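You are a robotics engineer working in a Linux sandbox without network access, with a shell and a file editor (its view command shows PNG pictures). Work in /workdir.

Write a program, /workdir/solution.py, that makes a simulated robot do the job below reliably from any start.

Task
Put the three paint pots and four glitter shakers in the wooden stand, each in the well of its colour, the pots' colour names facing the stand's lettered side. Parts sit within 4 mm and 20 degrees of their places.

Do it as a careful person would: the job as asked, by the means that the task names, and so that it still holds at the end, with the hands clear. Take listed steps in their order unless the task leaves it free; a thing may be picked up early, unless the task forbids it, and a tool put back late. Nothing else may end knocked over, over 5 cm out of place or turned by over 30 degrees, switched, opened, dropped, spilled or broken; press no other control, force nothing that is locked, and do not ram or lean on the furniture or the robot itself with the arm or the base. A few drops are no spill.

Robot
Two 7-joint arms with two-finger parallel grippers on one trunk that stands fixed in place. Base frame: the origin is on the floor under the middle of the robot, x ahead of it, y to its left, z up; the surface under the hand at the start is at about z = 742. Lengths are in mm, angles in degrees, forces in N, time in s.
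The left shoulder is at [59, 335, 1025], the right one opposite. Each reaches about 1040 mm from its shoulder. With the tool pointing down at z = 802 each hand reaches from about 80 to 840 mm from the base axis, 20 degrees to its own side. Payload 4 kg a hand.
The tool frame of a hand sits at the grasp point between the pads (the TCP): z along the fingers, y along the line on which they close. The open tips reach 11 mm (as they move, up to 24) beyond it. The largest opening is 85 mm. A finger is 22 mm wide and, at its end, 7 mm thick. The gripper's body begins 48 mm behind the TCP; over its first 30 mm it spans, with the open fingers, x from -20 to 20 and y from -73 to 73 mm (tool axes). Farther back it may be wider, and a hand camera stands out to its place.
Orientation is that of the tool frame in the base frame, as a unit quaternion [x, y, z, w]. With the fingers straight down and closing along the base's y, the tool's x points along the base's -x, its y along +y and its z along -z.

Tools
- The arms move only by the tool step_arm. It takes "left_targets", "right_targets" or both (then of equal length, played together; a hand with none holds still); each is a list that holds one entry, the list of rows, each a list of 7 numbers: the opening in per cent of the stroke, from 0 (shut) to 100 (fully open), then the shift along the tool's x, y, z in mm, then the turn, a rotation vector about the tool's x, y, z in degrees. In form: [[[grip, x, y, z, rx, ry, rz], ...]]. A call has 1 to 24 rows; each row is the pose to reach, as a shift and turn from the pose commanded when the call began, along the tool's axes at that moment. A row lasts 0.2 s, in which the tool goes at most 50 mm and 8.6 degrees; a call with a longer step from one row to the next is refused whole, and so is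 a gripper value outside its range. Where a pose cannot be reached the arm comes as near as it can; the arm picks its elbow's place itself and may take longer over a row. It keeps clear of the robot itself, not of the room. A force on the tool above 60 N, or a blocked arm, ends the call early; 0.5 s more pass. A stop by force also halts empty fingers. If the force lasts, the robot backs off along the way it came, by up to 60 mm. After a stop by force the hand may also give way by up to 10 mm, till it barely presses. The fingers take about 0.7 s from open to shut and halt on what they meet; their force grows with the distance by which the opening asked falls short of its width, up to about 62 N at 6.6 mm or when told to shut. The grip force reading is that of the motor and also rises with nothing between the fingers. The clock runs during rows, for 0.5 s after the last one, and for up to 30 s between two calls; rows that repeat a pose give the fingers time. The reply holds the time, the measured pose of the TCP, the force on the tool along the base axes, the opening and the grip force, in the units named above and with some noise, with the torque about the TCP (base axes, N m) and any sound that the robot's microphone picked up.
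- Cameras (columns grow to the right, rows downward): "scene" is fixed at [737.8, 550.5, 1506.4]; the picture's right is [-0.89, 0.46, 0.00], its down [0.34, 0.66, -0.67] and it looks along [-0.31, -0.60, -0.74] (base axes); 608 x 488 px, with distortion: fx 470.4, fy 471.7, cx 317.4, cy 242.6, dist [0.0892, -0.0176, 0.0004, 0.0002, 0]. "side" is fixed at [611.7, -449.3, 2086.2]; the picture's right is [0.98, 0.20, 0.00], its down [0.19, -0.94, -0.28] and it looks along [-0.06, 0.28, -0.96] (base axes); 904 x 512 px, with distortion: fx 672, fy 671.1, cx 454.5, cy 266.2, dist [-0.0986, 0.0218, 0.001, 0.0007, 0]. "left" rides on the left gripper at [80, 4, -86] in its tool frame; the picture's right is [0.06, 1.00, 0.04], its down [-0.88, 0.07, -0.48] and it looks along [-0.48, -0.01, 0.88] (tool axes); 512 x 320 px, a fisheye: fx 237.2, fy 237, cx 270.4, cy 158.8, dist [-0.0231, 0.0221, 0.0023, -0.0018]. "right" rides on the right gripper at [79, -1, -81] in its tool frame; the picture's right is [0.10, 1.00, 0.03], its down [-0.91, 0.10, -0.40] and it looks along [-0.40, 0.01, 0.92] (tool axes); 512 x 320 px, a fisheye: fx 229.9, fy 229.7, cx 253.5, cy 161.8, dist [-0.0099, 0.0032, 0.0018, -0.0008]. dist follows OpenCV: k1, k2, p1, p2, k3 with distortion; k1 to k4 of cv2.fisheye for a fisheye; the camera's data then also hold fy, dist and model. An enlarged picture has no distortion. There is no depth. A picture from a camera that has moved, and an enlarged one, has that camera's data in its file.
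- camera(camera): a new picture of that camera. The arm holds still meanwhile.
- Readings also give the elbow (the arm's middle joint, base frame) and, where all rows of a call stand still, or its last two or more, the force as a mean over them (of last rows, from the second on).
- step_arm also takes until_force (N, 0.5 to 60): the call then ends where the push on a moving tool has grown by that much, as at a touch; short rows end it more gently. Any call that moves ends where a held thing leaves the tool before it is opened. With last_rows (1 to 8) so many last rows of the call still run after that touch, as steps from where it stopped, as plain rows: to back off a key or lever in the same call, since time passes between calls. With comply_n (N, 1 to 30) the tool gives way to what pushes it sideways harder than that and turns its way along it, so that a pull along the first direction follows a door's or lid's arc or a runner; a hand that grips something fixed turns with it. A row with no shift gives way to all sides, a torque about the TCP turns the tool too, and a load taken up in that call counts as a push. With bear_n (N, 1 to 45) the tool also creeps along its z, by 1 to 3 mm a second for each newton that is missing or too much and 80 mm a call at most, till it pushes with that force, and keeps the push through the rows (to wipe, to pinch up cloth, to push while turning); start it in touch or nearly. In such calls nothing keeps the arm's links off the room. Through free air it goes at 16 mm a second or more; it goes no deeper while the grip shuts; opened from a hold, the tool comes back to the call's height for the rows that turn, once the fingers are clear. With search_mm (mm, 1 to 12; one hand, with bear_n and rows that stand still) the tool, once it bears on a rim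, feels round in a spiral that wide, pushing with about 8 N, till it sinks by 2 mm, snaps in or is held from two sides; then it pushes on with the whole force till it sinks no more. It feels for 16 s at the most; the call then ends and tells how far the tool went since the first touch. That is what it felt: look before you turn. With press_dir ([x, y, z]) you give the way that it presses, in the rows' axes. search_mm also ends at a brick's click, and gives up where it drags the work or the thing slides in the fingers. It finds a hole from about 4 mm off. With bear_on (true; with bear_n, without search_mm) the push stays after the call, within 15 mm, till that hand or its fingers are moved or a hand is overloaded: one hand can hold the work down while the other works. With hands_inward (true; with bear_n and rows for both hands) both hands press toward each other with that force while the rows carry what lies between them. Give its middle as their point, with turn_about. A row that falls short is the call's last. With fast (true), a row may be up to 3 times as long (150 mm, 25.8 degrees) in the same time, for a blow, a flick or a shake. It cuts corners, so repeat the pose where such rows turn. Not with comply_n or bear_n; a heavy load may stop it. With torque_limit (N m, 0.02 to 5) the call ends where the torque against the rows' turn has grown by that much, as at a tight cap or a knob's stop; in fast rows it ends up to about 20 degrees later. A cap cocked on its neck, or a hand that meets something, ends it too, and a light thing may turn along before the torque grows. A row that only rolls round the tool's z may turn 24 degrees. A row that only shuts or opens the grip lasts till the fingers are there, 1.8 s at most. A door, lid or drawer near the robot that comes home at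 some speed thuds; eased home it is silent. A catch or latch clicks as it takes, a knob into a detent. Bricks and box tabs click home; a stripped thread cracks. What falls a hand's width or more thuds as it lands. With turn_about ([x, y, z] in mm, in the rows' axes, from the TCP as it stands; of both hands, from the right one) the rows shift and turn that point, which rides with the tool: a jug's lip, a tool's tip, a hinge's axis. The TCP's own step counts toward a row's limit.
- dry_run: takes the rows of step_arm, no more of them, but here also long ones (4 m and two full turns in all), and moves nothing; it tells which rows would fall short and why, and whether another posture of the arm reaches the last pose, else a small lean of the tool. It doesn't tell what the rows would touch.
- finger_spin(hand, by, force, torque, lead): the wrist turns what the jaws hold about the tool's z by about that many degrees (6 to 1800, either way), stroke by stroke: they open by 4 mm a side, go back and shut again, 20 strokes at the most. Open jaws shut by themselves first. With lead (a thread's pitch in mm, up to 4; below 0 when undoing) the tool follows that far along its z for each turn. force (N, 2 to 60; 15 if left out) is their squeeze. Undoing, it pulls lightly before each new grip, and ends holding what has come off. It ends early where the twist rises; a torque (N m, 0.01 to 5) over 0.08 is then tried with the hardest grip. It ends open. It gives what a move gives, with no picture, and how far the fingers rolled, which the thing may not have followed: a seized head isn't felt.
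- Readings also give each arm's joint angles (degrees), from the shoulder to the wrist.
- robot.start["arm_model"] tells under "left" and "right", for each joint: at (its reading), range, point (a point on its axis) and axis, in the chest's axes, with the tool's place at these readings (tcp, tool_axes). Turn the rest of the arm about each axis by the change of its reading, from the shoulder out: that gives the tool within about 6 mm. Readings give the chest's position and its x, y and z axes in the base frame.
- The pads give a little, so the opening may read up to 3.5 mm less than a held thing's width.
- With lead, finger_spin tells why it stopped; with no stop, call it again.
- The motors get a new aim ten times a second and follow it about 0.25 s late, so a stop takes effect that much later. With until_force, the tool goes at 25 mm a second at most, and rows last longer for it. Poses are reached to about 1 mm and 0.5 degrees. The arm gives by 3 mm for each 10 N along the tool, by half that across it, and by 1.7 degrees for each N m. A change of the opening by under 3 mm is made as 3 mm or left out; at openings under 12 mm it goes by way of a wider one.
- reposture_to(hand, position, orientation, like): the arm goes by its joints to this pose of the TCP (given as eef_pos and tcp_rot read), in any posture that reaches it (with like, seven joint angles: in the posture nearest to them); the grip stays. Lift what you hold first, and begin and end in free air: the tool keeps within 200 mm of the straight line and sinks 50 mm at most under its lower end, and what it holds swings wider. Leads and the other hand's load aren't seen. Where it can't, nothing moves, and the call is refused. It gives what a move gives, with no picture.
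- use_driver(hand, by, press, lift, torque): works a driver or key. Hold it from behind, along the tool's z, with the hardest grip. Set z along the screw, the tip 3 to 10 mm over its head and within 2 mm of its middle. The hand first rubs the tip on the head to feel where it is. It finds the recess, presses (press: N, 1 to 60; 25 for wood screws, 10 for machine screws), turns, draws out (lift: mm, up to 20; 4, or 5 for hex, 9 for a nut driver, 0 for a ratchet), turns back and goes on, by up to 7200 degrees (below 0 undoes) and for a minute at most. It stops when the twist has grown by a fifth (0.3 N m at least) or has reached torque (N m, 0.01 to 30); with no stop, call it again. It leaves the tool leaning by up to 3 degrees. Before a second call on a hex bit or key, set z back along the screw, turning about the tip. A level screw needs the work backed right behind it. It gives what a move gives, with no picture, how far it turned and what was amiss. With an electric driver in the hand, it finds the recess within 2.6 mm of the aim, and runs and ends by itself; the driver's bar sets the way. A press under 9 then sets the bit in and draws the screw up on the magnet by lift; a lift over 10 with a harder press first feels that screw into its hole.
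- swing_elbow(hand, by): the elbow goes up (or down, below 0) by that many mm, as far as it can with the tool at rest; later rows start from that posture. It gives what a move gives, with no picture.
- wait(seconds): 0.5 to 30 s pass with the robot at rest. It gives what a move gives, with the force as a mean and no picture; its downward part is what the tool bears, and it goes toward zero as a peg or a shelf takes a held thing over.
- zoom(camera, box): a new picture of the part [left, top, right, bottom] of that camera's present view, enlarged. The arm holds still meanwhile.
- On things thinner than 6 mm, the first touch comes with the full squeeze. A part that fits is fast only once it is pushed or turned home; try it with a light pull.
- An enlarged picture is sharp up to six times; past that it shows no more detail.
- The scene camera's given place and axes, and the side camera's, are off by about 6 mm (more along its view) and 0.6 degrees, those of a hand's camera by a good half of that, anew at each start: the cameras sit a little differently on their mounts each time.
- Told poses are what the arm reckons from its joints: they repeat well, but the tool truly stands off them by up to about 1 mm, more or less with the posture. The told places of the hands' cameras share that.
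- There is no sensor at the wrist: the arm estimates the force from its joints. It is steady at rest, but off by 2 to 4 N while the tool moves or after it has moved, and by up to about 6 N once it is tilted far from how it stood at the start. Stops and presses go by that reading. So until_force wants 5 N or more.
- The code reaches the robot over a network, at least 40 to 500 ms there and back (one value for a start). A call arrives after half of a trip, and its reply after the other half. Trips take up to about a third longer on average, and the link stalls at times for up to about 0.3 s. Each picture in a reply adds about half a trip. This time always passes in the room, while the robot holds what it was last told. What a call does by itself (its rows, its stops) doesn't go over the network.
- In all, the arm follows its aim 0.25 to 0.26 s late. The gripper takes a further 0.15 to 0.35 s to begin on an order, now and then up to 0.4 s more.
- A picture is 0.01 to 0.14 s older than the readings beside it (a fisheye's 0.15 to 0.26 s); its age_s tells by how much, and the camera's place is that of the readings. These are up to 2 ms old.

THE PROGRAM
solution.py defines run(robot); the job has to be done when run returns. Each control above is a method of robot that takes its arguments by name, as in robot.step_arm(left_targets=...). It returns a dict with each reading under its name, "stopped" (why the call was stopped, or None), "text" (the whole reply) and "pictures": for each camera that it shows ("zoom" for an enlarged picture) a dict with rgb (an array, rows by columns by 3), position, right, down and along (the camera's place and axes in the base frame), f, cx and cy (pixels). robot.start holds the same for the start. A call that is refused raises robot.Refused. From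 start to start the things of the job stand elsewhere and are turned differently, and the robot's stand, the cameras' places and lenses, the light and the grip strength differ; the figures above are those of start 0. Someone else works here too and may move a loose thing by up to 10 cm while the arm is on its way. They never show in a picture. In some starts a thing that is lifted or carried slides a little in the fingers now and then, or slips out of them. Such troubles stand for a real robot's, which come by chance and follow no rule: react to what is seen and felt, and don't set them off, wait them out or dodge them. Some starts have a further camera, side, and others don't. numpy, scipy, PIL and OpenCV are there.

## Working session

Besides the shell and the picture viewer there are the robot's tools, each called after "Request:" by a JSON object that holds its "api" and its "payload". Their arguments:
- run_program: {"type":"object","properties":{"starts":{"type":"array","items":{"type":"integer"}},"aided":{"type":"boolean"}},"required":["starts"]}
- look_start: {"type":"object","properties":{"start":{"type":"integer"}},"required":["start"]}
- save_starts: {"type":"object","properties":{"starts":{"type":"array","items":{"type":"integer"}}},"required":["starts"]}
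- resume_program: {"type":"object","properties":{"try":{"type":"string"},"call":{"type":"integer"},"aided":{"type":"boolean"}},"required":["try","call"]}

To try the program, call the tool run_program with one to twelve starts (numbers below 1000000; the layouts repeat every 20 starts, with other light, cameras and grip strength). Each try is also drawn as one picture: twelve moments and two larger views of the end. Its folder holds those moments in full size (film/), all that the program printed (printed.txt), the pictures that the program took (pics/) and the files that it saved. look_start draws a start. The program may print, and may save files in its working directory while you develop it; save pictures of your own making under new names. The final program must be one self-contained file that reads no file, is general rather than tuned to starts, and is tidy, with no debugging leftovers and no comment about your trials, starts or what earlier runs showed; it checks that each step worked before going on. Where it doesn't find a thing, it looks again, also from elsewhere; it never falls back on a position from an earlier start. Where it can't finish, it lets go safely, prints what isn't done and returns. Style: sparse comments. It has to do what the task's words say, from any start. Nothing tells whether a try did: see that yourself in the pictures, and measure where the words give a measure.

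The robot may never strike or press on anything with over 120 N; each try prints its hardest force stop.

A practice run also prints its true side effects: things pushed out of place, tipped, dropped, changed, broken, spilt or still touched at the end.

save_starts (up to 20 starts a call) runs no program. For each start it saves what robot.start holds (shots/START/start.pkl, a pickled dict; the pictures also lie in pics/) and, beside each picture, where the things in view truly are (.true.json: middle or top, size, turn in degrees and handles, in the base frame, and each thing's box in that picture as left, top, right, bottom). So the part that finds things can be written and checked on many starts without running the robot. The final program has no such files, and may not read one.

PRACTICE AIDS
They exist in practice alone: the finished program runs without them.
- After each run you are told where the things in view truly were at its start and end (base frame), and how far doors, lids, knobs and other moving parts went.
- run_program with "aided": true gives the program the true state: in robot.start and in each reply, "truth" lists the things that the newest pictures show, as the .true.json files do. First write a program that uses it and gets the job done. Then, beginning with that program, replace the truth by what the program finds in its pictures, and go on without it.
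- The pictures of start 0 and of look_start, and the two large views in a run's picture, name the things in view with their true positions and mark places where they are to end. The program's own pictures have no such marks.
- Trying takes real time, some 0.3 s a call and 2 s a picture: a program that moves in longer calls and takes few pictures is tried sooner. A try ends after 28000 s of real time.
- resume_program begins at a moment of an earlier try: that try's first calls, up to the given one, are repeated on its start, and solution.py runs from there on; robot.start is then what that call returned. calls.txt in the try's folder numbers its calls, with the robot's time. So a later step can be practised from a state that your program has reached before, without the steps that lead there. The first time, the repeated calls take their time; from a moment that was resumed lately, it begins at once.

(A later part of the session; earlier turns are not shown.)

```bash
cd /workdir; cat dev/src/4_parts.py dev/src/5_scene.py dev/src/6_plan.py
```

```text
# ---------------------------------------------------------------- the parts

@dataclass
class Part:
    """top is the middle of the lid or cap, front the bearing that a pot's colour name faces."""
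    kind: Kind
    top: np.ndarray
    colour: np.ndarray
    front: float = None


def top_score(views, kind, scale, centres, gap):
    """How well a lid's outline, or a cap's ring of seven holes, fits at these centres."""
    ring = heading(np.arange(0, 360, 6.))
    if kind is POT:
        return edge_score(views, centres[..., None, :] + ring * (kind.radius - .2) * scale, ring, gap, .15)
    radii = kind.radius / 2 * scale + np.array([-.5, 0, .5]) * gap
    total = 0
    for view in views:
        grey = view.sample(centres[..., None, None, :] + ring[:, None] * radii[:, None])[0].mean((-2, -1))
        power = abs(np.fft.rfft(grey)) ** 2
        total = total + power[..., 7::7].sum(-1) / (power[..., 2:].sum(-1) + 2e-4 * power[..., 0] + 1)
    return total / len(views)


def fit_top(views, kind, scale, centre, spans):
    """Best place of an upright part's top within centre +- spans, and its score."""
    spans = np.array(spans, float)
    steps = lattice(*[np.linspace(-1, 1, 2 * int(length(s) / 1.5) + 3) for s in spans]).reshape(-1, len(spans))
    centres = centre + steps @ spans
    centre = centres[top_score(views, kind, scale, centres, 2.2).argmax()]
    return maximise(lambda c: top_score(views, kind, scale, c, 1.2), centre, unit(spans) * .6)


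def side_points(kind, stand, top, angles, heights):
    foot = top - UP * kind.height * stand.stretch
    return foot + heading(angles) * (kind.radius + .3) * stand.scale + heights[:, None, None] * stand.stretch * UP


def part_colour(views, kind, stand, top):
    if kind is POT:
        lid = top + heading(np.arange(0, 360, 15.)) * np.array([8, 16, 22])[:, None, None]
        return median_colour(v.sample(lid) for v in views)
    slanted = [v for v in views if unit(v.position - top)[2] < .97] or views
    return median_colour(v.sample(side_points(kind, stand, top, bearing(v.position - top) + np.arange(-40, 41, 10.),
                                              np.arange(12, 48, 3.))) for v in slanted)


def lid_shows(views, scale, top):
    ring = heading(np.arange(0, 360, 6.))
    steps = np.mean([edge_steps(v, top + ring * POT.radius * scale, ring, 3)[0] for v in views], 0)
    return np.percentile(steps @ unit(steps.mean(0)), 25) > 8


def top_guesses(heights, stand, kind):
    distance = length(lattice(*[np.arange(-24, 25) * CELL] * 2)) - kind.radius * stand.scale
    disc, around = distance < 2, (distance > 8) & (distance < 16)
    guesses = []
    for well in wells_for(kind):
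        seat = stand.seat(well)
        if np.median(abs(heights - seat[2])[length(PLACES - seat[:2]) < kind.radius]) < 10:
            guesses.append((seat, 4))
    level = stand.z(kind.height)
    fill = cv2.filter2D(np.float32(abs(heights - level) < 8), -1, disc / disc.sum() - around / around.sum())
    fill[stand.heights(PLACES, margin=8) > 0] = 0
    while fill.max() > .2 and len(guesses) < 16:
        place = PLACES[np.unravel_index(fill.argmax(), GRID)]
        fill[length(PLACES - place) < 1.2 * kind.radius] = 0
        guesses.append((np.r_[place, level], 9))
    return guesses


def find_parts(views, heights, stand, colours):
    """Upright parts on the table or in the stand, by the well of their colour."""
    parts = {}
    for kind in (POT, SHAKER):
        found, wells = [], wells_for(kind)
        for guess, span in top_guesses(heights, stand, kind):
            near = views_of(views, guess, 8)
            if not near or any(length(guess - part.top) < 1.5 * kind.radius for part in found):
                continue
            top, score = fit_top(near, kind, stand.scale, guess, np.diag([span, span, 4]))
            if lid_shows(near, stand.scale, top) if kind is POT else score > .35:
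                colour = part_colour(views_of(views, top, 14), kind, stand, top)
                found.append(Part(kind, top + UP * np.clip(guess[2] - top[2], -3, 3), colour))
        gaps = np.array([[colour_gap(part.colour, colours[well]) for part in found] for well in wells])
        parts.update({wells[i]: found[j] for i, j in zip(*linear_sum_assignment(gaps))})
    return parts


# ---------------------------------------------------------------- the pots' labels

LABEL_ANGLES, LABEL_ROWS = np.arange(0, 360, 2.), np.arange(6.5, 30)
# from and to angle (0 is the colour name), from and to height, darkness
LABEL_PRINT = [(-11, 11, 14, 19, .24), (-28, 28, 23, 26, .16), (-14, 14, 27, 31, .13), (-13, 13, 6, 10, .1),
               (96, 154, 9, 19, .19), (-166, -80, 8, 29, .04)]
LABEL_BAND = (-62, 62, 11, 21, .38)


def label_pattern(colour):
    pattern = np.zeros((len(LABEL_ROWS), len(LABEL_ANGLES)))
    band_shows = colour.min() < 165
    for a0, a1, z0, z1, ink in [LABEL_BAND] * int(band_shows) + LABEL_PRINT:
        pattern[np.ix_((LABEL_ROWS >= z0) & (LABEL_ROWS <= z1), (LABEL_ANGLES - a0) % 360 <= a1 - a0)] = ink
    return pattern


def soften(strip):
    return ndimage.gaussian_filter(strip, (2.5, 1.5), mode=('nearest', 'wrap'))


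def label_detail(stand, pot, eye, heights):
    """How well each spot of the label shows from this place."""
    points = side_points(POT, stand, pot.top, LABEL_ANGLES, LABEL_ROWS) + heading(LABEL_ANGLES) * 3
    ray = unit(eye - points)
    path = points[..., None, :] + ray[..., None, :] * np.arange(0, 220, 5)[:, None]
    clear = (heights[cells(path)] < path[..., 2]).all(-1)
    return clear * (((ray * heading(LABEL_ANGLES)).sum(-1) - .2).clip(0) / length(eye - points)) ** 2


def read_label(views, stand, pot, heights):
    """The bearing of the colour name, its lead over other bearings, and how well each spot was seen."""
    ink, weight = 0., np.full((len(LABEL_ROWS), len(LABEL_ANGLES)), 1e-12)
    for view in views:
        top, score = fit_top([view], POT, stand.scale, pot.top, 3 * LEVEL)
        if score < .3:
            continue
        colours, seen = view.sample(side_points(POT, stand, top, LABEL_ANGLES, LABEL_ROWS))
        paper = cv2.dilate(cv2.blur(colours, (3, 3)), np.ones((17, 1)))
        w = seen * label_detail(stand, pot, view.position, heights) * min(view.f, 900) ** 2
        ink, weight = ink + w * (.98 - (colours / (paper + 1)).min(-1)).clip(0, .38), weight + w
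    ink, weight = ink / weight, np.minimum(weight / .15, 1)
    pattern = label_pattern(pot.colour)
    misfit = np.array([(soften(weight * (ink - np.roll(pattern, shift, 1))) ** 2 / soften(weight)).sum()
                       for shift in range(len(LABEL_ANGLES))])
    front = LABEL_ANGLES[misfit.argmin()]
    return front, (misfit[abs(wrap(LABEL_ANGLES - front)) > 14].min() - misfit.min()) / (misfit.min() + 1), weight


# ---------------------------------------------------------------- the scene and its free space

class Scene:
    """The stand and the parts as exact shapes, everything else as measured heights."""

    def __init__(self, views, heights, stand, parts):
        self.views, self.stand, self.parts = views, stand, parts
        self.table = stand.z(0)
        known = np.maximum(self.shapes(PLACES, margin=10), self.table)
        others = np.where(heights < known + 12, 0, heights + 4).astype(np.float32)
        cross = cv2.getStructuringElement(cv2.MORPH_CROSS, (3, 3))
        self.others = cv2.dilate(cv2.erode(others, np.ones((3, 3))), cross)

    def shapes(self, places, without=None, margin=0):
        heights = self.stand.heights(places, margin)
        for well, part in self.parts.items():
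            if well != without:
                inside = length(places - part.top[:2]) < part.kind.radius * self.stand.scale + margin
                heights = np.maximum(heights, inside * part.top[2])
        return heights

    def heights(self, places=PLACES, without=None):
        return np.maximum(self.others[cells(places)], self.shapes(places, without))

    def width(self, kind):
        return 2 * kind.radius * self.stand.scale

    def in_well(self, well):
        return well in self.parts and length((self.parts[well].top - self.stand.seat(well)) / [3.5, 3.5, 6]) < 1

    def turn_needed(self, well):
        return wrap(self.stand.yaw - 90 - self.parts[well].front)


# ---------------------------------------------------------------- planning

PITCHES, YAWS = np.array([0., -10, 10, -20, 20, -30]), np.arange(0, 360, 3.)
GRIP_AXES = np.array([[tool_axes(yaw, pitch) for yaw in YAWS] for pitch in PITCHES])
SLACK = 6


def shoulder(hand):
    return np.array([60., 330 * SIDE[hand], 1025])


def wrist(hand, poses):
    """The wrist's place as seen from the shoulder."""
    pitch = np.radians(poses[..., 4:])
    return poses[..., :3] - 309.5 * (heading(poses[..., 3]) * np.sin(pitch) - UP * np.cos(pitch)) - shoulder(hand)


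def reach_margin(hand, poses):
    """Above 0 where the joints stay within their ranges and the wrist clear of the trunk and the parked arm."""
    w = wrist(hand, poses)
    last_joint = 3 * (abs(wrap(poses[..., 3] - bearing(w))) - 25)
    other_shoulder = length(w[..., :2] + [0, 2 * shoulder(hand)[1]]) - 300
    return np.minimum.reduce([length(w[..., :2]) - 270, 720 - length(w), last_joint,
                              w[..., 0] - 170, 620 + w[..., 1] * SIDE[hand], other_shoulder])


def raised(pose, by):
    return pose + [0, 0, by, 0, 0]


def at_height(pose, z):
    return raised(pose, z - pose[2])


class Site:
    """All grasps of a part whose top is at one place, scored by hand, depth, pitch and yaw."""

    def __init__(self, scene, well, top):
        kind, self.top = WELLS[well][0], top
        grasps = lattice(np.array(kind.grips) * scene.stand.stretch, PITCHES, YAWS)
        pads = top - UP * (grasps[..., :1] - 16)
        tcp = pads - GRIP_AXES[..., 2] * (tip_depth(scene.width(kind)) - 16)
        self.poses = np.concatenate([tcp, grasps[..., :0:-1]], -1)

        half, hand = 190, hand_points(scene.width(kind) + SLACK)
        heights = scene.heights(top[:2] + lattice(*[np.arange(-half, half + 1)] * 2), without=well)
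        free = np.array([cv2.distanceTransform(np.uint8(heights < z), cv2.DIST_L2, 5).clip(0, 30)
                         for z in scene.table + np.arange(0, 220, 2)])
        self.room = np.zeros(grasps.shape[:3])
        for i in np.ndindex(self.room.shape):
            points = hand @ GRIP_AXES[i[1:]].T + tcp[i] - [*top[:2] - half - .5, scene.table + 3]
            x, y, z = points.clip(0, [2 * half, 2 * half, 219]).astype(int).T
            self.room[i] = free[z // 2, x, y].min() - .5

        margin = np.array([np.minimum(reach_margin(h, self.poses), reach_margin(h, raised(self.poses, 170)))
                           for h in HANDS])
        cost = (40 / (self.room + 1) + (grasps[..., 1] + 2) ** 2 / 150 + .5 * (grasps[0, ..., 0] - grasps[..., 0])
                + np.maximum(60 - margin, 0) / 30)
        self.scores = np.where((margin > 0) & (self.room > 1.4), -cost, -np.inf)

    def avoid(self, hand, pose):
        d = self.poses - pose
        self.scores[HANDS.index(hand)] -= (length(self.top - pose[:3]) < 40) * (2 + 8 * (length(wrap(d[..., 3:])) < 25))


@dataclass
class Move:
    hand: str
    pick: np.ndarray
    place: np.ndarray
    goal: np.ndarray
    room: float
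    score: float


def scores_by_turn(start, goal):
    return np.array([start.scores + np.roll(goal.scores, -k, -1) - abs(wrap(turn)) / 200
                     for k, turn in enumerate(YAWS)])


def best_move(start, goal, scores):
    turn, hand, depth, pitch, yaw = np.unravel_index(scores.argmax(), scores.shape)
    return Move(HANDS[hand], start.poses[depth, pitch, yaw], goal.poses[depth, pitch, (yaw + turn) % len(YAWS)],
                goal.top, start.room[depth, pitch, yaw], scores.max())


def turn_scores(turns, wanted):
    if wanted is None:
        return np.zeros_like(turns)
    miss = abs(wrap(turns - wanted))
    return np.where(miss < 5, -.1 * miss ** 2, -np.inf)


def direct_move(start, seat, turn):
    return best_move(start, seat, (scores_by_turn(start, seat).T + turn_scores(YAWS, turn)).T)


def free_spots(scene, well, ground, count=6):
    """Roomy spots between places where things were seen to stand, as the glass top itself does not show."""
    room = cv2.distanceTransform(np.uint8(scene.heights(without=well) < scene.table), cv2.DIST_L2, 5) * CELL
    stretch = np.max([length(PLACES - shoulder(hand)[:2]) for hand in HANDS], 0)
    merit = np.minimum(room, 90) - .1 * np.maximum(stretch - 620, 0)
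    merit[(Delaunay(ground).find_simplex(PLACES) < 0) | (room < WELLS[well][0].radius + 12)] = -np.inf
    spots = []
    while len(spots) < count and np.isfinite(merit.max()):
        spots.append(PLACES[np.unravel_index(merit.argmax(), GRID)])
        merit[length(PLACES - spots[-1]) < 80] = -np.inf
    return spots


def relay_moves(scene, well, start, seat, turn, ground):
    """First legs of ways to the seat by a free spot, where the part is taken anew."""
    for spot in free_spots(scene, well, ground):
        stop = Site(scene, well, np.r_[spot, scene.stand.z(WELLS[well][0].height)])
        onward = scores_by_turn(stop, seat).max((1, 2, 3, 4))
        onward = (onward + turn_scores(YAWS[:, None] + YAWS, turn)).max(1)
        onward = ndimage.minimum_filter1d(onward, 3, mode='wrap') - 5
        yield best_move(start, stop, (scores_by_turn(start, stop).T + onward).T)
```

```bash
cd /workdir; cat dev/src/7_arms.py dev/src/8_job.py; cat dev/hook.py dev/build.sh dev/ed.py
```

```text
# ---------------------------------------------------------------- the arms

CAMERA = np.array([80., 0, -83])


def camera_pose(eye, yaw, pitch):
    return np.r_[eye - tool_axes(yaw, pitch) @ CAMERA, yaw, pitch]


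def turn_between(axes, other):
    return Rotation.from_matrix(axes.T @ other).as_rotvec(degrees=True)


def route(hand, start, goal, shares):
    """Poses along the straight line, bent outward where it would pass close to the shoulder."""
    poses = start + np.outer(shares, goal - start)
    out = wrist(hand, poses)[:, :2]
    least = np.interp(shares, [0, 1], [min(length(wrist(hand, p)[:2]), 420) for p in (start, goal)])
    if length(goal[:2] - start[:2]) > 150:
        poses[:, :2] += unit(out) * np.maximum(least - length(out), 0)[:, None]
    return poses


class Arms:
    def __init__(self, robot):
        self.robot, self.state = robot, robot.start
        self.opening = dict.fromkeys(HANDS, 85.)
        self.aim = {hand: (self.pose(hand)[:3], self.axes(hand)) for hand in HANDS}
        self.mounts = None

    def axes(self, hand):
        return Rotation.from_quat(self.state[hand + '_tcp_rot']).as_matrix()

    def pose(self, hand):
        _, y, z = self.axes(hand).T
        yaw = bearing(y) - 90
        return np.r_[self.state[hand + '_eef_pos'], yaw, np.degrees(np.arctan2(z @ heading(yaw), -z[2]))]

    def width(self, hand):
        return self.state[hand + '_width']

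    def joints(self, hand):
        return self.state[hand + '_joint angles']

    def miss(self, hand, goal):
        d = goal - self.pose(hand)
        return max(length(d[:3]), length(wrap(d[3:])))

    def unwound(self, hand, goal):
        """The same pose, with its yaw counted the way round that keeps the last joint in range."""
        now = self.pose(hand)
        swing = wrap(bearing(wrist(hand, goal)) - bearing(wrist(hand, now)))
        middle = now[3] + swing + SIDE[hand] * self.joints(hand)[6]
        return np.r_[goal[:3], middle + wrap(goal[3] - middle), goal[4]]

    def play(self, paths, **options):
        """Rows count from the commanded pose, which is not told; it is tracked here and drawn toward the readings."""
        targets, ends = {}, {}
        for hand, path in paths.items():
            place, axes = self.aim[hand]
            frames = [self.aim[hand] if pose is None else (pose[:3], tool_axes(*pose[3:])) for pose in path]
            rows = [[min(self.opening[hand] / .85, 100), *((p - place) @ axes), *turn_between(axes, a)] for p, a in frames]
            targets[hand + '_targets'], ends[hand] = [np.array(rows).tolist()], frames[-1]
        self.state = self.robot.step_arm(**targets, **options)
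        for hand, (place, axes) in ends.items():
            shift, turn = self.pose(hand)[:3] - place, turn_between(axes, self.axes(hand))
            gain = 1 if self.state['stopped'] else np.clip(max(length(shift) / 2.5, length(turn) / 1.5), .3, 1)
            self.aim[hand] = place + gain * shift, axes @ spin(gain * turn)
        return self.state['stopped']

    def move(self, goals, step=40):
        """Moves one or both hands through free air, easing in and out."""
        ends = {hand: (self.pose(hand), self.unwound(hand, np.array(goal, float))) for hand, goal in goals.items()}
        for count in itertools.count(1):
            speeds = np.minimum(np.minimum(np.arange(count), np.arange(count)[::-1]) + 1, 3)
            shares = np.r_[0, speeds.cumsum() / speeds.sum()]
            paths = {hand: route(hand, *ends[hand], shares) for hand in ends}
            steps = np.diff(list(paths.values()), axis=1)
            if length(steps[..., :3]).max() <= step and length(steps[..., 3:]).max() <= 7.5:
                break
        for first in range(1, count + 1, 24):
            stretch = {hand: path[first:first + 24] for hand, path in paths.items()}
            if self.play(stretch):
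                raise Trouble(f'a move was stopped: {self.state["stopped"]}')
            if any(self.miss(hand, poses[-1]) > 9 for hand, poses in stretch.items()):
                raise Trouble('an arm fell short of its pose')

    def settle(self, hand, goal):
        for _ in range(2):
            if self.miss(hand, goal) > .8:
                self.move({hand: goal}, step=10)

    def lower(self, hand, goal, step=10, force=8):
        """Lines up over the goal and goes straight down to it; True if it touched something on the way."""
        start = at_height(goal, self.pose(hand)[2])
        self.settle(hand, start)
        count = int(abs(goal[2] - start[2]) / step) + 1
        path = np.linspace(start, goal, count + 1)
        return any(self.play({hand: path[i:i + 24]}, until_force=force) for i in range(1, count + 1, 24))

    def press(self, hand, depth, force):
        self.play({hand: [raised(self.pose(hand), -d) for d in np.linspace(0, depth, 13)[1:]]}, until_force=force)

    def rise(self, hand, z, step=30):
        if self.pose(hand)[2] < z - 2:
            self.move({hand: at_height(self.pose(hand), z)}, step)

    def grip(self, hand, opening):
        self.opening[hand] = opening
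        self.play({hand: [None] * 2})

    def feel_in(self, hand):
        self.play({hand: [None] * 2}, bear_n=8, search_mm=5, press_dir=(-UP @ self.axes(hand)).tolist())

    def elbow_drifted(self, hand):
        return abs(self.joints(hand)[2]) > 35

    def park(self, hand):
        """Takes the hand up and aside, with the elbow straight up."""
        goal = np.array([470, 500 * SIDE[hand], 1060, 100 * SIDE[hand], 0.])
        try:
            self.rise(hand, 1000)
            self.move({hand: goal})
        except Trouble:
            pass
        if self.elbow_drifted(hand) or self.miss(hand, goal) > 9:
            swing = bearing(wrist(hand, goal))
            self.state = self.robot.reposture_to(
                hand=hand, position=goal[:3].tolist(),
                orientation=Rotation.from_matrix(tool_axes(*goal[3:])).as_quat().tolist(),
                like=[-swing * SIDE[hand], 30, 0, 80, 0, 70, wrap(SIDE[hand] * (180 + swing - goal[3]))])
            self.aim[hand] = self.pose(hand)[:3], self.axes(hand)

    def look(self, hand, point, half):
        """An enlarged picture around this point; half is the tangent of half its field."""
        start = self.robot.start
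        camera = start['pictures'][hand]
        as_at_start = Rotation.from_quat(start[hand + '_tcp_rot']).apply((point - self.pose(hand)[:3]) @ self.axes(hand))
        ray = as_at_start + start[hand + '_eef_pos'] - camera['position']
        x, y, depth = (ray @ camera[axis] for axis in ('right', 'down', 'along'))
        spots = np.c_[x / depth + np.array([-half, 0, half]), np.full(3, y / depth + 1e-6)]
        angle = np.arctan(length(spots))
        bent = angle * np.polyval([*camera['dist'][::-1], 1], angle ** 2)
        u, v = (unit(spots) * bent[:, None] * [camera['f'], camera['fy']] + [camera['cx'], camera['cy']]).T
        rows, columns = camera['rgb'].shape[:2]
        v = int(np.clip(v.mean(), 9, rows - 9))
        box = [int(np.clip(u[0], 0, columns - 40)), v - 8, int(np.clip(u[2], 40, columns)), v + 8]
        picture = self.robot.zoom(camera=hand, box=box)['pictures']['zoom']
        view = View(picture, hand, self.pose(hand)[:3], self.axes(hand), self.width(hand))
        if self.mounts:
            view.correct(self.mounts[hand])
        return view


# ---------------------------------------------------------------- the job

# camera x, y, yaw and pitch for the left hand; the right hand mirrors each row of three in reverse
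SURVEY = [(390, 90, 70, 0), (385, 260, 50, -14), (390, 430, 75, -8), (565, 440, 250, 0), (565, 270, 280, 12),
          (565, 100, 230, -15), (735, 100, 165, -20), (745, 270, 180, -12), (735, 440, 200, -20)]
SURVEY_HEIGHT = 1140
# the middle pot leaves the least room for the fingers, and shakers would stand in the way of all pots
ORDER = (0, 2, 1, 3, 4, 5, 6)
ROUNDS = 7
TURN_TOLERANCE = 11


class Job:
    def __init__(self, robot):
        self.robot, self.arms = robot, Arms(robot)
        self.scene = self.colours = self.working = self.hold = None
        self.ground, self.mishaps, self.attempted = [], [], []

    # ---- looking

    def survey(self, attempt):
        arms, pairs = self.arms, []
        self.withdraw()
        shift = heading(140. * attempt) * 18 * (attempt > 0)
        for i, left in enumerate(SURVEY):
            stations = {'left': np.array(left), 'right': np.array(SURVEY[i // 3 * 3 + 2 - i % 3]) * [1, -1, -1, 1]}
            pair = {hand: [] for hand in HANDS}
            for side in (-14, 14):
                eyes = {hand: np.r_[s[:2], SURVEY_HEIGHT] + shift + [side, side * (-1) ** i, 0] for hand, s in stations.items()}
                arms.move({hand: camera_pose(eyes[hand], *stations[hand][2:]) for hand in HANDS})
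                for hand in HANDS:
                    pair[hand].append(arms.look(hand, eyes[hand] + heading(1. * stations[hand][2]) * 20 - UP * 360, .88))
            pairs += pair.values()
        views = [view for pair in pairs for view in pair]
        arms.mounts = arms.mounts or calibrate(views)
        for view in views:
            view.correct(arms.mounts[view.hand])
        self.withdraw()
        heights = height_map(pairs)
        stand = find_stand(views, heights, self.scene and self.scene.stand)
        self.colours = self.colours or [well_colour(views, stand, well) for well in range(len(WELLS))]
        self.scene = Scene(views, heights, stand, find_parts(views, heights, stand, self.colours))
        self.ground += [part.top[:2] for part in self.scene.parts.values()] + [stand.seat(well)[:2] for well in ORDER]

    def spot(self, view, kind, top, spans):
        """Where a part's top is in a close picture; None if it is not within the spans."""
        view = copy(view)
        view.free = np.ones_like(view.free)
        top, score = fit_top([view], kind, self.scene.stand.scale, top, spans)
        return top if score > .42 else None

    def look_down(self):
        place, axes = self.arms.pose(self.working)[:3], self.arms.axes(self.working)
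        return self.arms.look(self.working, place + 45 * axes[:, 2], .9)

    def label_viewpoint(self, well, weight, heights):
        """The hand and pose that would show most of what is still unseen of a label."""
        pot, stand, best = self.scene.parts[well], self.scene.stand, (.03, None, None)
        yaws = stand.yaw + np.arange(45, 136, 15.) if self.scene.in_well(well) else np.arange(0, 360, 15.)
        for yaw, (distance, pitch) in itertools.product(yaws, ((215, 0), (215, 15), (150, -12))):
            eye = np.r_[pot.top[:2], self.travel_height() + 80 - 1.3 * pitch] - heading(yaw) * distance
            pose = camera_pose(eye, yaw, pitch)
            hands = [h for h in HANDS if reach_margin(h, pose) > 20]
            if hands and all(length(pose[:3] - bad[:3]) > 60 for _, bad in self.mishaps):
                hand = self.working if self.working in hands else max(hands, key=lambda h: reach_margin(h, pose))
                gain = (np.minimum(label_detail(stand, pot, eye, heights) * 2e6, 1) * (1 - weight)).mean()
                best = max(best, (gain * (1.5 if hand == self.working else 1), hand, pose), key=lambda option: option[0])
        return best[1:]

    def find_front(self, well, views):
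        """Looks at a pot from more sides until its label is read; False if it stays in doubt."""
        pot, stand, heights = self.scene.parts[well], self.scene.stand, self.scene.heights()
        looks, enough, views = (2, .5, []) if self.scene.in_well(well) else (4, 1.2, views)
        pot.front, lead, weight = read_label(views, stand, pot, heights)
        for _ in range(looks):
            hand, pose = self.label_viewpoint(well, weight, heights) if lead < enough else (None, None)
            if not hand:
                break
            self.travel(hand, pose, 85)
            views = views + [self.arms.look(hand, pot.top - 25 * UP, .2)]
            pot.front, lead, weight = read_label(views, stand, pot, heights)
        return lead > enough / 4

    def follow_stand(self, view, well, top):
        """Finds the stand again beside the part in work, whose top is given; returns the well's seat."""
        scene, old = self.scene, self.scene.stand
        seated = [w for w in scene.parts if w != well and scene.in_well(w)]
        for w, place in [(w, old.seat(w)) for w in seated] + [(well, top)]:
            kind = WELLS[w][0]
            outline = side_points(kind, old, place, YAWS, np.array([0, kind.height]))
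            view.hide(np.maximum(outline, [-np.inf, -np.inf, old.z(TIERS[kind][2])]))
        new, score = fit_stand([view], old, (4, 1.5), (0, 1, 2, 4), stiffness=.006)
        if score < STAND_FITS or length(new.seat(well) - old.seat(well)) > 10:
            raise Trouble('the stand is not where it was')
        scene.stand = replace(old, **{k: .75 * getattr(new, k) + .25 * getattr(old, k) for k in ('x', 'y', 'yaw')})
        for w in seated:
            scene.parts[w].top = scene.stand.seat(w)
        return scene.stand.seat(well)

    # ---- moving

    def travel_height(self):
        return self.scene.table + 205

    def withdraw(self):
        for hand in sorted(HANDS, key=lambda h: h != self.working):
            self.arms.park(hand)
            self.arms.opening[hand] = 85
        self.working = None

    def travel(self, hand, pose, opening):
        if self.working not in (None, hand) or self.arms.elbow_drifted(hand):
            self.arms.park(self.working or hand)
        self.working, self.attempted = hand, [(hand, pose)]
        self.arms.rise(hand, self.travel_height())
        self.arms.opening[hand] = opening
        self.arms.move({hand: pose})

    def carry_height(self, well, start, goal, hang):
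        """Lowest tool height at which the part, even after a slide, and the hand pass over everything."""
        heights = self.scene.heights(without=well)
        track = np.ones(GRID, np.uint8)
        track[cells(route(self.working, start, self.arms.unwound(self.working, goal), np.linspace(0, 1, 100)))] = 0
        distance = cv2.distanceTransform(track, cv2.DIST_L2, 5) * CELL
        below = max(heights[distance < WELLS[well][0].radius + 25].max(), self.scene.table + 25)
        return max(below + hang + 35, heights[distance < 125].max() + 20)

    def take(self, well, move):
        """Grips a part where it stands; returns where its top is from the tool."""
        arms, hand, part = self.arms, move.hand, self.scene.parts[well]
        width, above = self.scene.width(part.kind), at_height(move.pick, self.travel_height())
        self.travel(hand, above, width + SLACK + np.clip(move.room - 3, 0, 10))
        self.attempted = [(hand, move.pick), (hand, move.place)]
        for gap, half in ((55, .3), (0, .5)):
            top = self.spot(arms.look(hand, part.top, half), part.kind, part.top, 7 * LEVEL)
            if top is None or length(top - part.top) > 7:
                raise Trouble(f'the {part.kind.name} is not where it was')
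            if arms.lower(hand, raised(move.pick + np.r_[top - part.top, 0, 0], gap)):
                raise Trouble('the hand met something on its way down')
        part.top = top
        hold = (top - arms.pose(hand)[:3]) @ arms.axes(hand) * [1, 0, 1]
        arms.grip(hand, 0)
        if abs(arms.width(hand) - width) > 5:
            arms.grip(hand, width + SLACK)
            raise Trouble(f'the fingers did not close on the {part.kind.name}')
        return hold

    def held_top(self):
        return self.arms.pose(self.working)[:3] + self.arms.axes(self.working) @ self.hold

    def check_hold(self, kind):
        """Looks whether the part is still held, and how far it has slid down; returns the picture."""
        if self.arms.width(self.working) < self.scene.width(kind) - 6:
            raise Trouble(f'the {kind.name} slipped out')
        view, axes = self.look_down(), self.arms.axes(self.working)
        top = self.spot(view, kind, self.held_top() - 10 * UP, [16 * UP, 2.5 * axes[:, 1]])
        if top is not None:
            self.hold = self.hold + (top - self.held_top()) @ axes
        return view

    def carry(self, well, pose, goal):
        """Takes the held part over the goal and lowers it until it touches."""
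        arms, hand, kind, stand = self.arms, self.working, WELLS[well][0], self.scene.stand
        to_seat = length(goal - stand.seat(well)) < 8
        hang = kind.height * stand.stretch - (arms.axes(hand) @ self.hold)[2]
        height = self.carry_height(well, arms.pose(hand), pose, hang)
        arms.rise(hand, height, step=20)
        self.check_hold(kind)
        arms.move({hand: at_height(pose, height)}, step=30)
        for gap, step in ((TIERS[kind][2] - kind.floor + 16, 10), (-25, 3)):
            view = self.check_hold(kind)
            if to_seat:
                goal = self.follow_stand(view, well, self.held_top())
            if arms.lower(hand, np.r_[goal + gap * UP - tool_axes(*pose[3:]) @ self.hold, pose[3:]], step):
                return goal
        raise Trouble(f'the {kind.name} found nothing to stand on')

    def push_home(self, kind, goal):
        """Makes sure that the part is all the way down and not caught on its well's rim."""
        for attempt in range(3):
            self.check_hold(kind)
            high = self.held_top()[2] - goal[2]
            if high < kind.floor / 3 + 4:
                return
            if high > TIERS[kind][2] - kind.floor + 8:
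                break
            if attempt == 0:
                self.arms.press(self.working, high + 4, force=12)
            elif attempt == 1:
                self.arms.feel_in(self.working)
        raise Trouble(f'the {kind.name} did not go down')

    def transfer(self, well, move):
        arms, hand, part = self.arms, move.hand, self.scene.parts[well]
        width, to_seat = self.scene.width(part.kind), length(move.goal - self.scene.stand.seat(well)) < 8
        self.hold = self.take(well, move)
        try:
            goal = self.carry(well, move.place, move.goal)
            self.push_home(part.kind, goal)
        except (Trouble, self.robot.Refused):
            if arms.width(hand) > width - 6:
                self.carry(well, move.pick, part.top)
            raise
        finally:
            arms.grip(hand, width + SLACK)
        arms.rise(hand, arms.pose(hand)[2] + 60, step=15)
        view = self.look_down()
        top = self.spot(view, part.kind, goal, 9 * LEVEL)
        if top is None or to_seat and length(top - self.follow_stand(view, well, top)) > 3.4:
            raise Trouble(f'the {part.kind.name} does not stand where it was put')
        part.top = top

    # ---- the order of work

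    def is_done(self, well):
        scene = self.scene
        return scene.in_well(well) and (WELLS[well][0] is SHAKER or scene.parts[well].front is not None
                                        and abs(scene.turn_needed(well)) < TURN_TOLERANCE)

    def put_away(self, well):
        scene, part = self.scene, self.scene.parts[well]
        views = views_of(scene.views, part.top, 16)
        for leg in range(5):
            sure = part.kind is SHAKER or self.find_front(well, views)
            if self.is_done(well) or leg == 4:
                return
            start, seat = Site(scene, well, part.top), Site(scene, well, scene.stand.seat(well))
            turn = scene.turn_needed(well) if part.kind is POT else None
            moves = [direct_move(start, seat, turn)] if sure or leg % 2 else []
            if not moves or moves[0].score <= (-np.inf if leg else -20):
                moves += relay_moves(scene, well, start, seat, turn, self.ground)
            moves = [move for move in moves if np.isfinite(move.score)]
            if not moves:
                return
            self.transfer(well, max(moves, key=lambda move: move.score))
            views = []

    def run(self):
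        undone = ORDER
        for attempt in range(ROUNDS):
            try:
                self.survey(attempt)
                for well in ORDER:
                    if well in self.scene.parts:
                        self.put_away(well)
                undone = [well for well in ORDER if not self.is_done(well)]
                if not undone:
                    break
            except (Trouble, self.robot.Refused) as reason:
                print(f'Looking again: {reason}')
                self.mishaps += self.attempted
        self.withdraw()
        for well in undone:
            kind = WELLS[well][0]
            print(f'Not done: the {kind.name} for well {wells_for(kind).index(well) + 1} from the left of its row.')


def run(robot):
    Job(robot).run()


# ======== development hook
import sys, pickle, time, traceback
np.set_printoptions(suppress=True, linewidth=220, precision=1)
_T = {}; _D = {'pics': []}; _LOG = []; _TAG = ['', None]
def _log(*a): _LOG.append(' '.join(f'{x:.2f}' if isinstance(x, (float, np.floating)) else str(x) for x in a))
def _items(): return {n: t for n, t in _T.items() if n.startswith('pot of') or n.endswith('shaker')}
def _near(top):
    I = _items()
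    if not I or top is None: return None, None, None
    n = min(I, key=lambda n: length(top[:2] - I[n]['centre'][:2])); t = I[n]
    return n, top - np.r_[t['centre'][:2], t['foot_top_z'][1] + 3 * ('pot' in n)], t
def _wrap(owner, name, after, before=None):
    f = owner[name] if isinstance(owner, dict) else getattr(owner, name)
    def g(*a, **k):
        if before: before(*a, **k)
        r = f(*a, **k)
        if after: after(r, *a, **k)
        return r
    owner.__setitem__(name, g) if isinstance(owner, dict) else setattr(owner, name, g)
def _play(r, s, rows, **k):
    for h in rows: _log('   ', sys._getframe(2).f_code.co_name, h[0], len(rows[h]), s.pose(h), np.round(s.joints(h)).astype(int), np.array(s.state[h + '_force']), s.width(h), s.state['time_s'], r or '')
    if 'search_mm' in k or (r and 'until_force' not in k): _log('EVENT', ' | '.join(l for l in s.state['text'].split('\n') if not l.startswith(('left_', 'right_', 'chest'))))
_wrap(Arms, 'play', _play)
def _look(v, s, hand, point, half):
    p = _D['pics'][-1]; p.update(hand=hand, tcp=s.state[hand + '_eef_pos'], rot=s.state[hand + '_tcp_rot'], width=s.width(hand), tag=sys._getframe(2).f_code.co_name, name=_TAG[1], t=s.state['time_s'])
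_wrap(Arms, 'look', _look)
def _fit(r, views, *a):
    if sys._getframe(2).f_code.co_name == 'spot': _log('  SPOT', sys._getframe(3).f_code.co_name, len(_D['pics']) - 1, r[0], r[1], *_near(r[0])[:2])
_wrap(globals(), 'fit_top', _fit)
def _stand(r, *a, **k):
    t = _T.get('paint stand'); s = r[0]
    _log('  STAND', len(_D['pics']) - 1, np.array(list(vars(s).values())) * [1, 1, 1, 100, 1, 100], r[1], t and np.array([s.x - t['centre'][0], s.y - t['centre'][1], wrap(s.yaw - t['yaw']), s.top - t['foot_top_z'][1]]))
_wrap(globals(), 'fit_stand', _stand)
_wrap(globals(), 'find_parts', lambda r, v, h, s, c: [_log('  PART', w, p.top, p.colour, colour_gap(p.colour, c[w]), *_near(p.top)[:2]) for w, p in sorted(r.items())])
def _label(r, views, stand, pot, h):
    t = _near(pot.top)[2]; _log('  LABEL', len(views), r[0], r[1], r[2].mean(), 'need', wrap(stand.yaw - 90 - r[0]), 'err', t and wrap(r[0] - t['yaw'] + 90))
_wrap(globals(), 'read_label', _label)
def _tr(s, well, m): _TAG[1] = _near(s.scene.parts[well].top)[0]; _log('MOVE', well, _TAG[1], m.hand, m.pick, m.place, m.room, m.score)
_wrap(Job, 'transfer', None, _tr)
class _Robot:
    def __init__(s, r): s.r = r; s.see(r.start)
    def __getattr__(s, n): return getattr(s.r, n)
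    def see(s, o):
        for t in o.get('truth') or []:
            n = t['name']
            if n in _T and 'cap' not in n and 'lid' not in n and n != _TAG[1] and length(np.array(t['centre']) - _T[n]['centre']) > 5: _log('EVENT moved', n, _T[n]['centre'], t['centre'])
            _T[n] = t
    def zoom(s, **k):
        o = s.r.zoom(**k); s.see(o); p = {a: b for a, b in o['pictures']['zoom'].items() if a != 'rgb'}; p['truth'] = o.get('truth'); _D['pics'].append(p); return o
    def reposture_to(s, **k):
        o = s.r.reposture_to(**k); _log('    reposture', k['hand'], o[k['hand'] + '_joint angles'], o['stopped']); return o
_print = print
def print(*a): _log('EVENT print', *a); _print(*a)
def run(robot):
    job = Job(_Robot(robot)); t = time.time()
    try: job.run()
    except Exception: _log('EVENT', traceback.format_exc()); raise
    finally:
        _log('END', job.arms.state['time_s'], time.time() - t, [(w, _near(p.top)[0]) for w, p in sorted(job.scene.parts.items())] if job.scene else '')
        open('log.txt', 'w').write('\n'.join(_LOG) + '\n'); pickle.dump(_D, open('d.pkl', 'wb'))
cd /workdir; if [ "$1" = final ]; then cat dev/src/*.py > solution.py; else cat dev/src/*.py dev/hook.py $1 > solution.py; fi; python3 -c "import solution" && wc -l solution.py; rm -rf __pycache__
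def sub(f,*pairs):
    f='/workdir/dev/'+f; s=open(f).read()
    for a,b in zip(pairs[::2],pairs[1::2]):
        if isinstance(a,tuple):
            i=s.index(a[0]); j=s.index(a[1],i) if a[1] else len(s); s=s[:i]+b+s[j:]
        else:
            assert s.count(a)==1,(f,a,s.count(a)); s=s.replace(a,b)
    open(f,'w').write(s)
```

```bash
cd /workdir; grep -v "^    " runs/010_start112/log.txt | grep -v SPOT | cut -c1-210 | head -70
```

```text
  STAND 35 [ 608.5 -122.2  273.6   92.8  742.3   92.4] 0.47 [-0.5 -0.2 -0.4  0.3]
  PART 0 [ 434.2 -384.   745.1] [189.9  93.3  83.1] 0.20 pot of red paint [-1.8  0.   0.1]
  PART 1 [ 466.7 -117.8  745.1] [199.9 194.5 198.9] 0.06 pot of white paint [-0.3 -0.8  0.1]
  PART 2 [690.8 155.3 745.1] [133.8 114.  133.9] 0.08 pot of purple paint [-0.2 -0.7  0.1]
  PART 3 [610.3 250.6 768.2] [168.2 113.7 118.8] 0.11 pink glitter shaker [-0.7  0.6  0.2]
  PART 4 [438.6 -60.  768.2] [133.  112.7  65.6] 0.23 gold glitter shaker [-0.4 -0.   0.2]
  PART 5 [ 464.3 -203.1  768.2] [ 99.9 124.3 128.8] 0.06 teal glitter shaker [ 0.3 -0.1  0.2]
  PART 6 [575.3 151.3 768.2] [79.3 68.  59.3] 0.15 black glitter shaker [-0.7  0.3  0.2]
  LABEL 16 104.00 0.37 0.37 need 79.61 err 4.00
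  LABEL 17 102.00 0.52 0.66 need 81.61 err 2.00
  LABEL 18 100.00 1.54 0.85 need 83.61 err 0.00
MOVE 0 pot of red paint right [ 434.2 -384.   736.3  207.     0. ] [502.   54.  736.3 351.    0. ] 20.69 -13.67
  LABEL 0 0.00 0.00 0.00 need -176.39 err 116.00
  LABEL 1 246.00 1.28 0.31 need -62.39 err 2.00
MOVE 0 pot of red paint right [502.1  54.7 736.3 234.    0. ] [578.1 -54.3 743.7 171.    0. ] 27.26 -4.58
  STAND 49 [ 608.2 -123.   273.5   92.8  741.8   92.4] 0.59 [-0.8 -1.  -0.5 -0.2]
  STAND 50 [ 608.6 -122.3  273.5   92.8  743.    92.4] 0.58 [-0.4 -0.3 -0.5  1. ]
  STAND 52 [ 608.4 -122.3  273.5   92.8  742.6   92.4] 0.59 [-0.6 -0.3 -0.5  0.6]
  LABEL 0 0.00 0.00 0.00 need -176.53 err 178.00
  LABEL 1 180.00 0.76 0.18 need 3.47 err -2.00
  LABEL 16 24.00 0.38 0.22 need 159.47 err -3.00
  LABEL 17 26.00 0.72 0.43 need 157.47 err -1.00
  LABEL 18 26.00 1.53 0.65 need 157.47 err -1.00
MOVE 2 pot of purple paint left [690.8 155.3 736.3  33.    0. ] [502.   54.  736.3 159.    0. ] 13.68 -14.53
  LABEL 0 0.00 0.00 0.00 need -176.53 err -153.00
  LABEL 1 150.00 1.22 0.30 need 33.47 err -3.00
MOVE 2 pot of purple paint right [502.6  54.3 736.3 144.    0. ] [ 586.7 -193.4  743.7  177.     0. ] 26.88 -3.84
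  STAND 67 [ 608.5 -122.3  273.5   92.8  742.4   92.4] 0.57 [-0.5 -0.3 -0.5  0.4]
  STAND 68 [ 608.  -122.2  273.5   92.8  742.3   92.4] 0.58 [-1.  -0.2 -0.5  0.3]
  STAND 70 [ 608.5 -122.2  273.5   92.8  742.7   92.4] 0.55 [-0.5 -0.2 -0.5  0.7]
  LABEL 0 0.00 0.00 0.00 need -176.53 err 174.00
  LABEL 1 184.00 1.00 0.18 need -0.53 err -2.00
  LABEL 16 114.00 0.02 0.27 need 69.47 err -150.00
  LABEL 17 264.00 0.74 0.51 need -80.53 err 0.00
  LABEL 18 264.00 0.96 0.66 need -80.53 err 0.00
  LABEL 19 264.00 1.86 0.78 need -80.53 err 0.00
MOVE 3 pink glitter shaker left [610.4 252.  760.5  87.  -10. ] [635.1 -41.5 784.5 138.  -10. ] 18.50 -4.93
  STAND 78 [ 608.6 -123.1  273.4   92.8  743.6   92.4] 0.48 [-0.4 -1.1 -0.6  1.6]
  STAND 79 [ 608.5 -122.   273.5   92.8  742.2   92.4] 0.51 [-0.5  0.  -0.5  0.2]
  STAND 81 [ 608.5 -122.   273.6   92.8  742.2   92.4] 0.52 [-0.5  0.  -0.4  0.2]
MOVE 4 gold glitter shaker right [436.2 -61.2 771.2 207.  -20. ] [639.5 -96.8 795.3 273.  -20. ] 5.10 -23.86
  STAND 85 [ 608.8 -122.3  273.8   92.8  742.    92.4] 0.53 [-0.2 -0.3 -0.2 -0. ]
  STAND 86 [ 607.9 -122.   273.6   92.8  742.6   92.4] 0.55 [-1.1  0.  -0.4  0.6]
  STAND 88 [ 608.3 -122.3  273.5   92.8  742.3   92.4] 0.57 [-0.7 -0.3 -0.5  0.3]
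MOVE 5 teal glitter shaker right [ 462.9 -203.3  760.5  192.   -10. ] [ 642.3 -147.5  784.5  273.   -10. ] 7.50 -7.42
  STAND 92 [ 607.8 -122.   273.5   92.8  742.5   92.4] 0.55 [-1.2  0.  -0.5  0.5]
  STAND 93 [ 608.4 -122.3  273.6   92.8  742.7   92.4] 0.56 [-0.6 -0.3 -0.4  0.7]
  STAND 95 [ 608.  -121.9  273.6   92.8  742.    92.4] 0.57 [-1.   0.1 -0.4  0. ]
MOVE 6 black glitter shaker right [574.1 151.9 760.5 153.  -10. ] [ 645.2 -196.4  784.5   93.   -10. ] 8.09 -9.16
  STAND 99 [ 608.7 -121.1  273.1   92.8  743.1   92.4] 0.51 [-0.3  0.9 -0.9  1.1]
  STAND 100 [ 608.7 -121.8  273.1   92.8  742.2   92.4] 0.48 [-0.3  0.2 -0.9  0.2]
  STAND 102 [ 608.3 -121.8  273.5   92.8  742.4   92.4] 0.50 [-0.7  0.2 -0.5  0.4]
  STAND 138 [ 608.4 -122.3  273.4   92.8  742.3   92.4] 0.36 [-0.6 -0.3 -0.6  0.3]
  STAND 138 [ 980.6 -110.5  173.9  113.8  743.9  109.8] 0.21 [ 371.6   11.5 -100.1    1.9]
EVENT print Looking again: the stand was not found
  STAND 174 [ 608.4 -122.3  273.4   92.8  742.3   92.4] 0.36 [-0.6 -0.3 -0.6  0.3]
  STAND 174 [987.6 -62.2  -3.6 110.3 741.3 161.4] 0.20 [378.6  59.8  82.4  -0.7]
EVENT print Looking again: the stand was not found
  STAND 210 [ 608.5 -122.1  273.4   92.8  742.3   92.4] 0.37 [-0.5 -0.1 -0.6  0.3]
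  STAND 210 [ 980.3 -111.4  183.8  100.7  727.9  109.3] 0.18 [371.3  10.6 -90.2 -14.1]
EVENT print Looking again: the stand was not found
  STAND 246 [ 608.4 -122.1  273.5   92.8  742.3   92.4] 0.35 [-0.6 -0.1 -0.5  0.3]
  STAND 246 [982.1 -51.2   4.4 114.  729.3  47.2] 0.20 [373.1  70.8  90.4 -12.7]
EVENT print Looking again: the stand was not found
  STAND 282 [ 608.4 -122.1  273.5   92.8  742.3   92.4] 0.37 [-0.6 -0.1 -0.5  0.3]
  PART 0 [578.7 -53.5 752.5] [178.4  87.7  76.7] 0.20 pot of red paint [-0.3  0.5 -0.5]
  PART 1 [ 466.6 -117.8  745.1] [201.8 198.2 204.6] 0.07 pot of white paint [-0.4 -0.8  0.1]
  PART 2 [ 587.  -193.8  752.5] [130.6 114.  136.7] 0.10 pot of purple paint [-0.  -0.8 -0.5]
  PART 3 [636.6 -41.9 792.2] [163.5 116.7 122.4] 0.08 pink glitter shaker [-0.4  0.1  0.2]
  PART 4 [639.3 -94.6 792.2] [141.8 123.   79.3] 0.14 gold glitter shaker [ 0.3 -0.6  0.2]
```

```bash
cd /workdir; grep -v "^    " runs/010_start119/log.txt | grep -v SPOT | grep -v "STAND" | cut -c1-210 | head -70; grep -B3 "EVENT" runs/010_start119/log.txt | head -8 | cut -c1-200; echo; grep -B2 "fell short" runs/010_start115/log.txt | cut -c1-200
```

```text
  PART 0 [ 398.2 -457.4  791.1] [180.8  98.5  92.1] 0.14 pot of red paint [-0.8  0.6  0.1]
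  PART 1 [755.5 178.2 791.1] [213.7 215.1 209.8] 0.05 pot of white paint [-0.5  0.2  0.1]
  PART 2 [636.4 362.3 791.1] [133.6 122.1 135.3] 0.07 pot of purple paint [-0.6  0.3  0.1]
  PART 3 [ 483.4 -285.   815.9] [141.4 126.6  83.7] 0.15 gold glitter shaker [-0.6  0.  -0.1]
  PART 4 [591.3 250.9 815.9] [173.6 129.3 138.1] 0.07 pink glitter shaker [ 0.3 -0.1 -0.1]
  PART 5 [433.6 -97.7 815.9] [ 98.1 132.5 126.8] 0.06 teal glitter shaker [-0.4 -0.7 -0.1]
  PART 6 [ 433.3 -348.7  815.9] [107.3  92.8  77.6] 0.10 black glitter shaker [-0.7 -0.7 -0.1]
  LABEL 10 204.00 0.41 0.29 need -16.00 err -1.00
  LABEL 11 204.00 2.69 0.60 need -16.00 err -1.00
MOVE 0 pot of red paint right [ 398.2 -457.4  779.2  204.     0. ] [540.2 -52.9 787.2 189.    0. ] 29.50 -4.74
  LABEL 0 0.00 0.00 0.00 need -171.98 err 165.00
  LABEL 1 194.00 1.44 0.18 need -5.98 err -1.00
  LABEL 14 28.00 0.54 0.31 need 160.02 err 1.00
  LABEL 15 26.00 2.51 0.59 need 162.02 err -1.00
MOVE 2 pot of purple paint left [637.2 362.9 779.   33.  -20. ] [ 560.5 -201.7  787.   192.   -20. ] 21.30 -13.97
  LABEL 0 0.00 0.00 0.00 need -172.06 err 174.00
  LABEL 1 186.00 0.87 0.18 need 1.94 err 0.00
  LABEL 16 4.00 0.29 0.50 need -176.06 err 2.00
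  LABEL 17 4.00 0.56 0.60 need -176.06 err 2.00
EVENT print Looking again: an arm fell short of its pose
  PART 0 [539.9 -53.2 799. ] [185.4 100.5  94.4] 0.14 pot of red paint [-0.1 -0.2  0. ]
  PART 1 [755.5 178.2 791.1] [214.1 215.5 210.1] 0.05 pot of white paint [-0.5  0.2  0.1]
  PART 2 [ 561.1 -201.2  799. ] [133.1 120.9 136.2] 0.08 pot of purple paint [ 0.1 -0.2  0. ]
  PART 3 [ 483.3 -284.8  815.9] [140.4 126.5  83.7] 0.15 gold glitter shaker [-0.7  0.2 -0.1]
  PART 4 [591.2 250.7 815.9] [170.6 127.2 135.4] 0.08 pink glitter shaker [ 0.2 -0.3 -0.1]
  PART 5 [433.6 -97.7 815.9] [ 98.3 134.3 129. ] 0.07 teal glitter shaker [-0.4 -0.7 -0.1]
  PART 6 [ 433.3 -348.7  815.9] [109.2  92.5  76.4] 0.11 black glitter shaker [-0.7 -0.7 -0.1]
  LABEL 0 0.00 0.00 0.00 need -172.03 err 165.00
  LABEL 1 194.00 0.98 0.18 need -6.03 err -1.00
  LABEL 0 0.00 0.00 0.00 need -172.03 err 174.00
  LABEL 1 186.00 0.75 0.18 need 1.97 err 0.00
  LABEL 16 4.00 0.86 0.48 need -176.03 err 2.00
  LABEL 17 4.00 1.11 0.59 need -176.03 err 2.00
MOVE 1 pot of white paint left [755.3 178.7 779.2 114.  -10. ] [ 426.3 -193.6  779.2   60.   -10. ] 18.50 -22.04
  LABEL 0 4.00 0.00 0.00 need -176.03 err 56.00
  LABEL 1 308.00 1.36 0.30 need -120.03 err 0.00
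MOVE 1 pot of white paint right [ 426.7 -194.7  779.2  279.     0. ] [ 550.8 -127.1  787.2  159.     0. ] 29.50 -10.48
  LABEL 0 4.00 0.00 0.00 need -175.99 err 176.00
  LABEL 1 270.00 0.19 0.18 need -81.99 err 82.00
  LABEL 2 266.00 0.12 0.28 need -77.99 err 78.00
MOVE 1 pot of white paint right [ 550.8 -127.1  787.2  159.     0. ] [ 400.  -448.   779.2  123.     0. ] 3.70 -24.82
  LABEL 0 4.00 0.00 0.00 need -175.99 err -148.00
  LABEL 1 156.00 0.51 0.30 need 32.01 err 4.00
  LABEL 2 156.00 0.61 0.61 need 32.01 err 4.00
  LABEL 3 154.00 1.51 0.82 need 34.01 err 2.00
MOVE 1 pot of white paint right [ 400.1 -447.9  779.2  126.     0. ] [ 550.7 -127.3  787.2  159.     0. ] 29.50 -9.80
  LABEL 0 4.00 0.00 0.00 need -176.04 err 178.00
  LABEL 1 270.00 0.21 0.18 need -82.04 err 84.00
  LABEL 2 270.00 0.14 0.27 need -82.04 err 84.00
MOVE 3 gold glitter shaker right [ 483.3 -284.8  805.8  135.     0. ] [601.4 -35.6 831.7 102.    0. ] 24.70 -3.73
MOVE 4 pink glitter shaker left [591.  252.  805.7  99.  -10. ] [609.  -89.5 831.5  99.  -10. ] 29.50 -5.38
MOVE 5 teal glitter shaker right [433.6 -97.7 805.8  96.    0. ] [ 616.8 -146.3  831.7   96.     0. ] 29.50 -2.68
MOVE 6 black glitter shaker right [ 433.3 -348.7  805.8  102.     0. ] [ 624.8 -201.9  831.7   99.     0. ] 29.50 -2.71
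EVENT print Looking again: the stand was not found
EVENT print Looking again: the stand was not found
EVENT print Looking again: the stand was not found
EVENT print Looking again: the stand was not found
EVENT print Looking again: the stand was not found
EVENT print Not done: the pot for well 2 from the left of its row.
END 1092.70 1123.39 [(0, 'pot of red paint'), (1, 'pot of white paint'), (2, 'pot of purple paint'), (3, 'gold glitter shaker'), (4, 'pink glitter shaker'), (5, 'teal glitter shaker'), (6, 'black glitter shaker
    move l 12 [642.9 149.1 943.6  14.9  15. ] [  9  39 -22  75  28  59 127] [-0.4  0.1  1.6] 85.30 222.20 
  LABEL 17 4.00 0.56 0.60 need -176.06 err 2.00
    move l 24 [ 680.2  214.2  943.7 -221.    15. ] [ 14  70   2   6   6 117  30] [ 0.  -1.9  1.9] 85.30 227.40 
EVENT print Looking again: an arm fell short of its pose
--
    move r 14 [ 470.3 -500.6 1059.7 -100.     0.1] [-44  22 -32  80  12  81  92] [-0.2  0.4  1.3] 85.00 753.60 
  STAND 193 [ 578.6 -123.3  278.   100.   788.1   99.4] 0.36 [-0.4 -0.3 -0.   0.1]
  STAND 193 [741.1 435.2 256.7 104.3 771.8 119.3] 0.18 [162.1 558.2 -21.3 -16.2]

MOVE 1 pot of white paint left [796.1 265.5 784.4 150.  -20. ] [513.7 -73.  784.4 108.  -20. ] 29.50 -22.05
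    move l 23 [752.5 339.7 948.3 -99.2   5.9] [ -3  70  24   3 -30 108 -78] [ 1.6 -0.5  0.5] 76.00 273.50 
EVENT print Looking again: an arm fell short of its pose
--
  LABEL 13 308.00 1.19 0.49 need -133.23 err -1.00
    move l 24 [ 734.1  332.5  949.3 -106.8   14.8] [ -6  71   4   3 -19 111 -71] [ 0.9 -0.2  2. ] 85.20 404.60 
EVENT print Looking again: an arm fell short of its pose
--
MOVE 1 pot of white paint left [796.  265.  784.4 180.  -20. ] [ 515.1 -223.5  784.4  150.   -20. ] 29.50 -23.05
    move l 19 [755.6 332.1 950.4 -99.    3.7] [ -2  70  12   2 -16 108 -80] [ 1.5 -1.5  0.4] 76.30 542.90 
EVENT print Looking again: an arm fell short of its pose
--
MOVE 1 pot of white paint left [796.  265.6 784.4 162.  -20. ] [513.5 -73.1 784.4 117.  -20. ] 23.49 -22.73
    move l 21 [ 753.7  336.4  949.6 -100.3    4.6] [ -2  70  16   2 -21 108 -78] [-0.8 -0.8  0. ] 76.30 681.00 
EVENT print Looking again: an arm fell short of its pose
--
MOVE 1 pot of white paint left [795.8 265.5 784.4 147.  -20. ] [ 515.4 -223.2  784.4  129.   -20. ] 17.68 -22.82
    move l 23 [ 751.9  338.2  949.3 -101.     5.6] [ -3  71   9   2 -15 109 -77] [ 1.5 -0.4 -0.3] 76.30 814.00 
EVENT print Looking again: an arm fell short of its pose
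```

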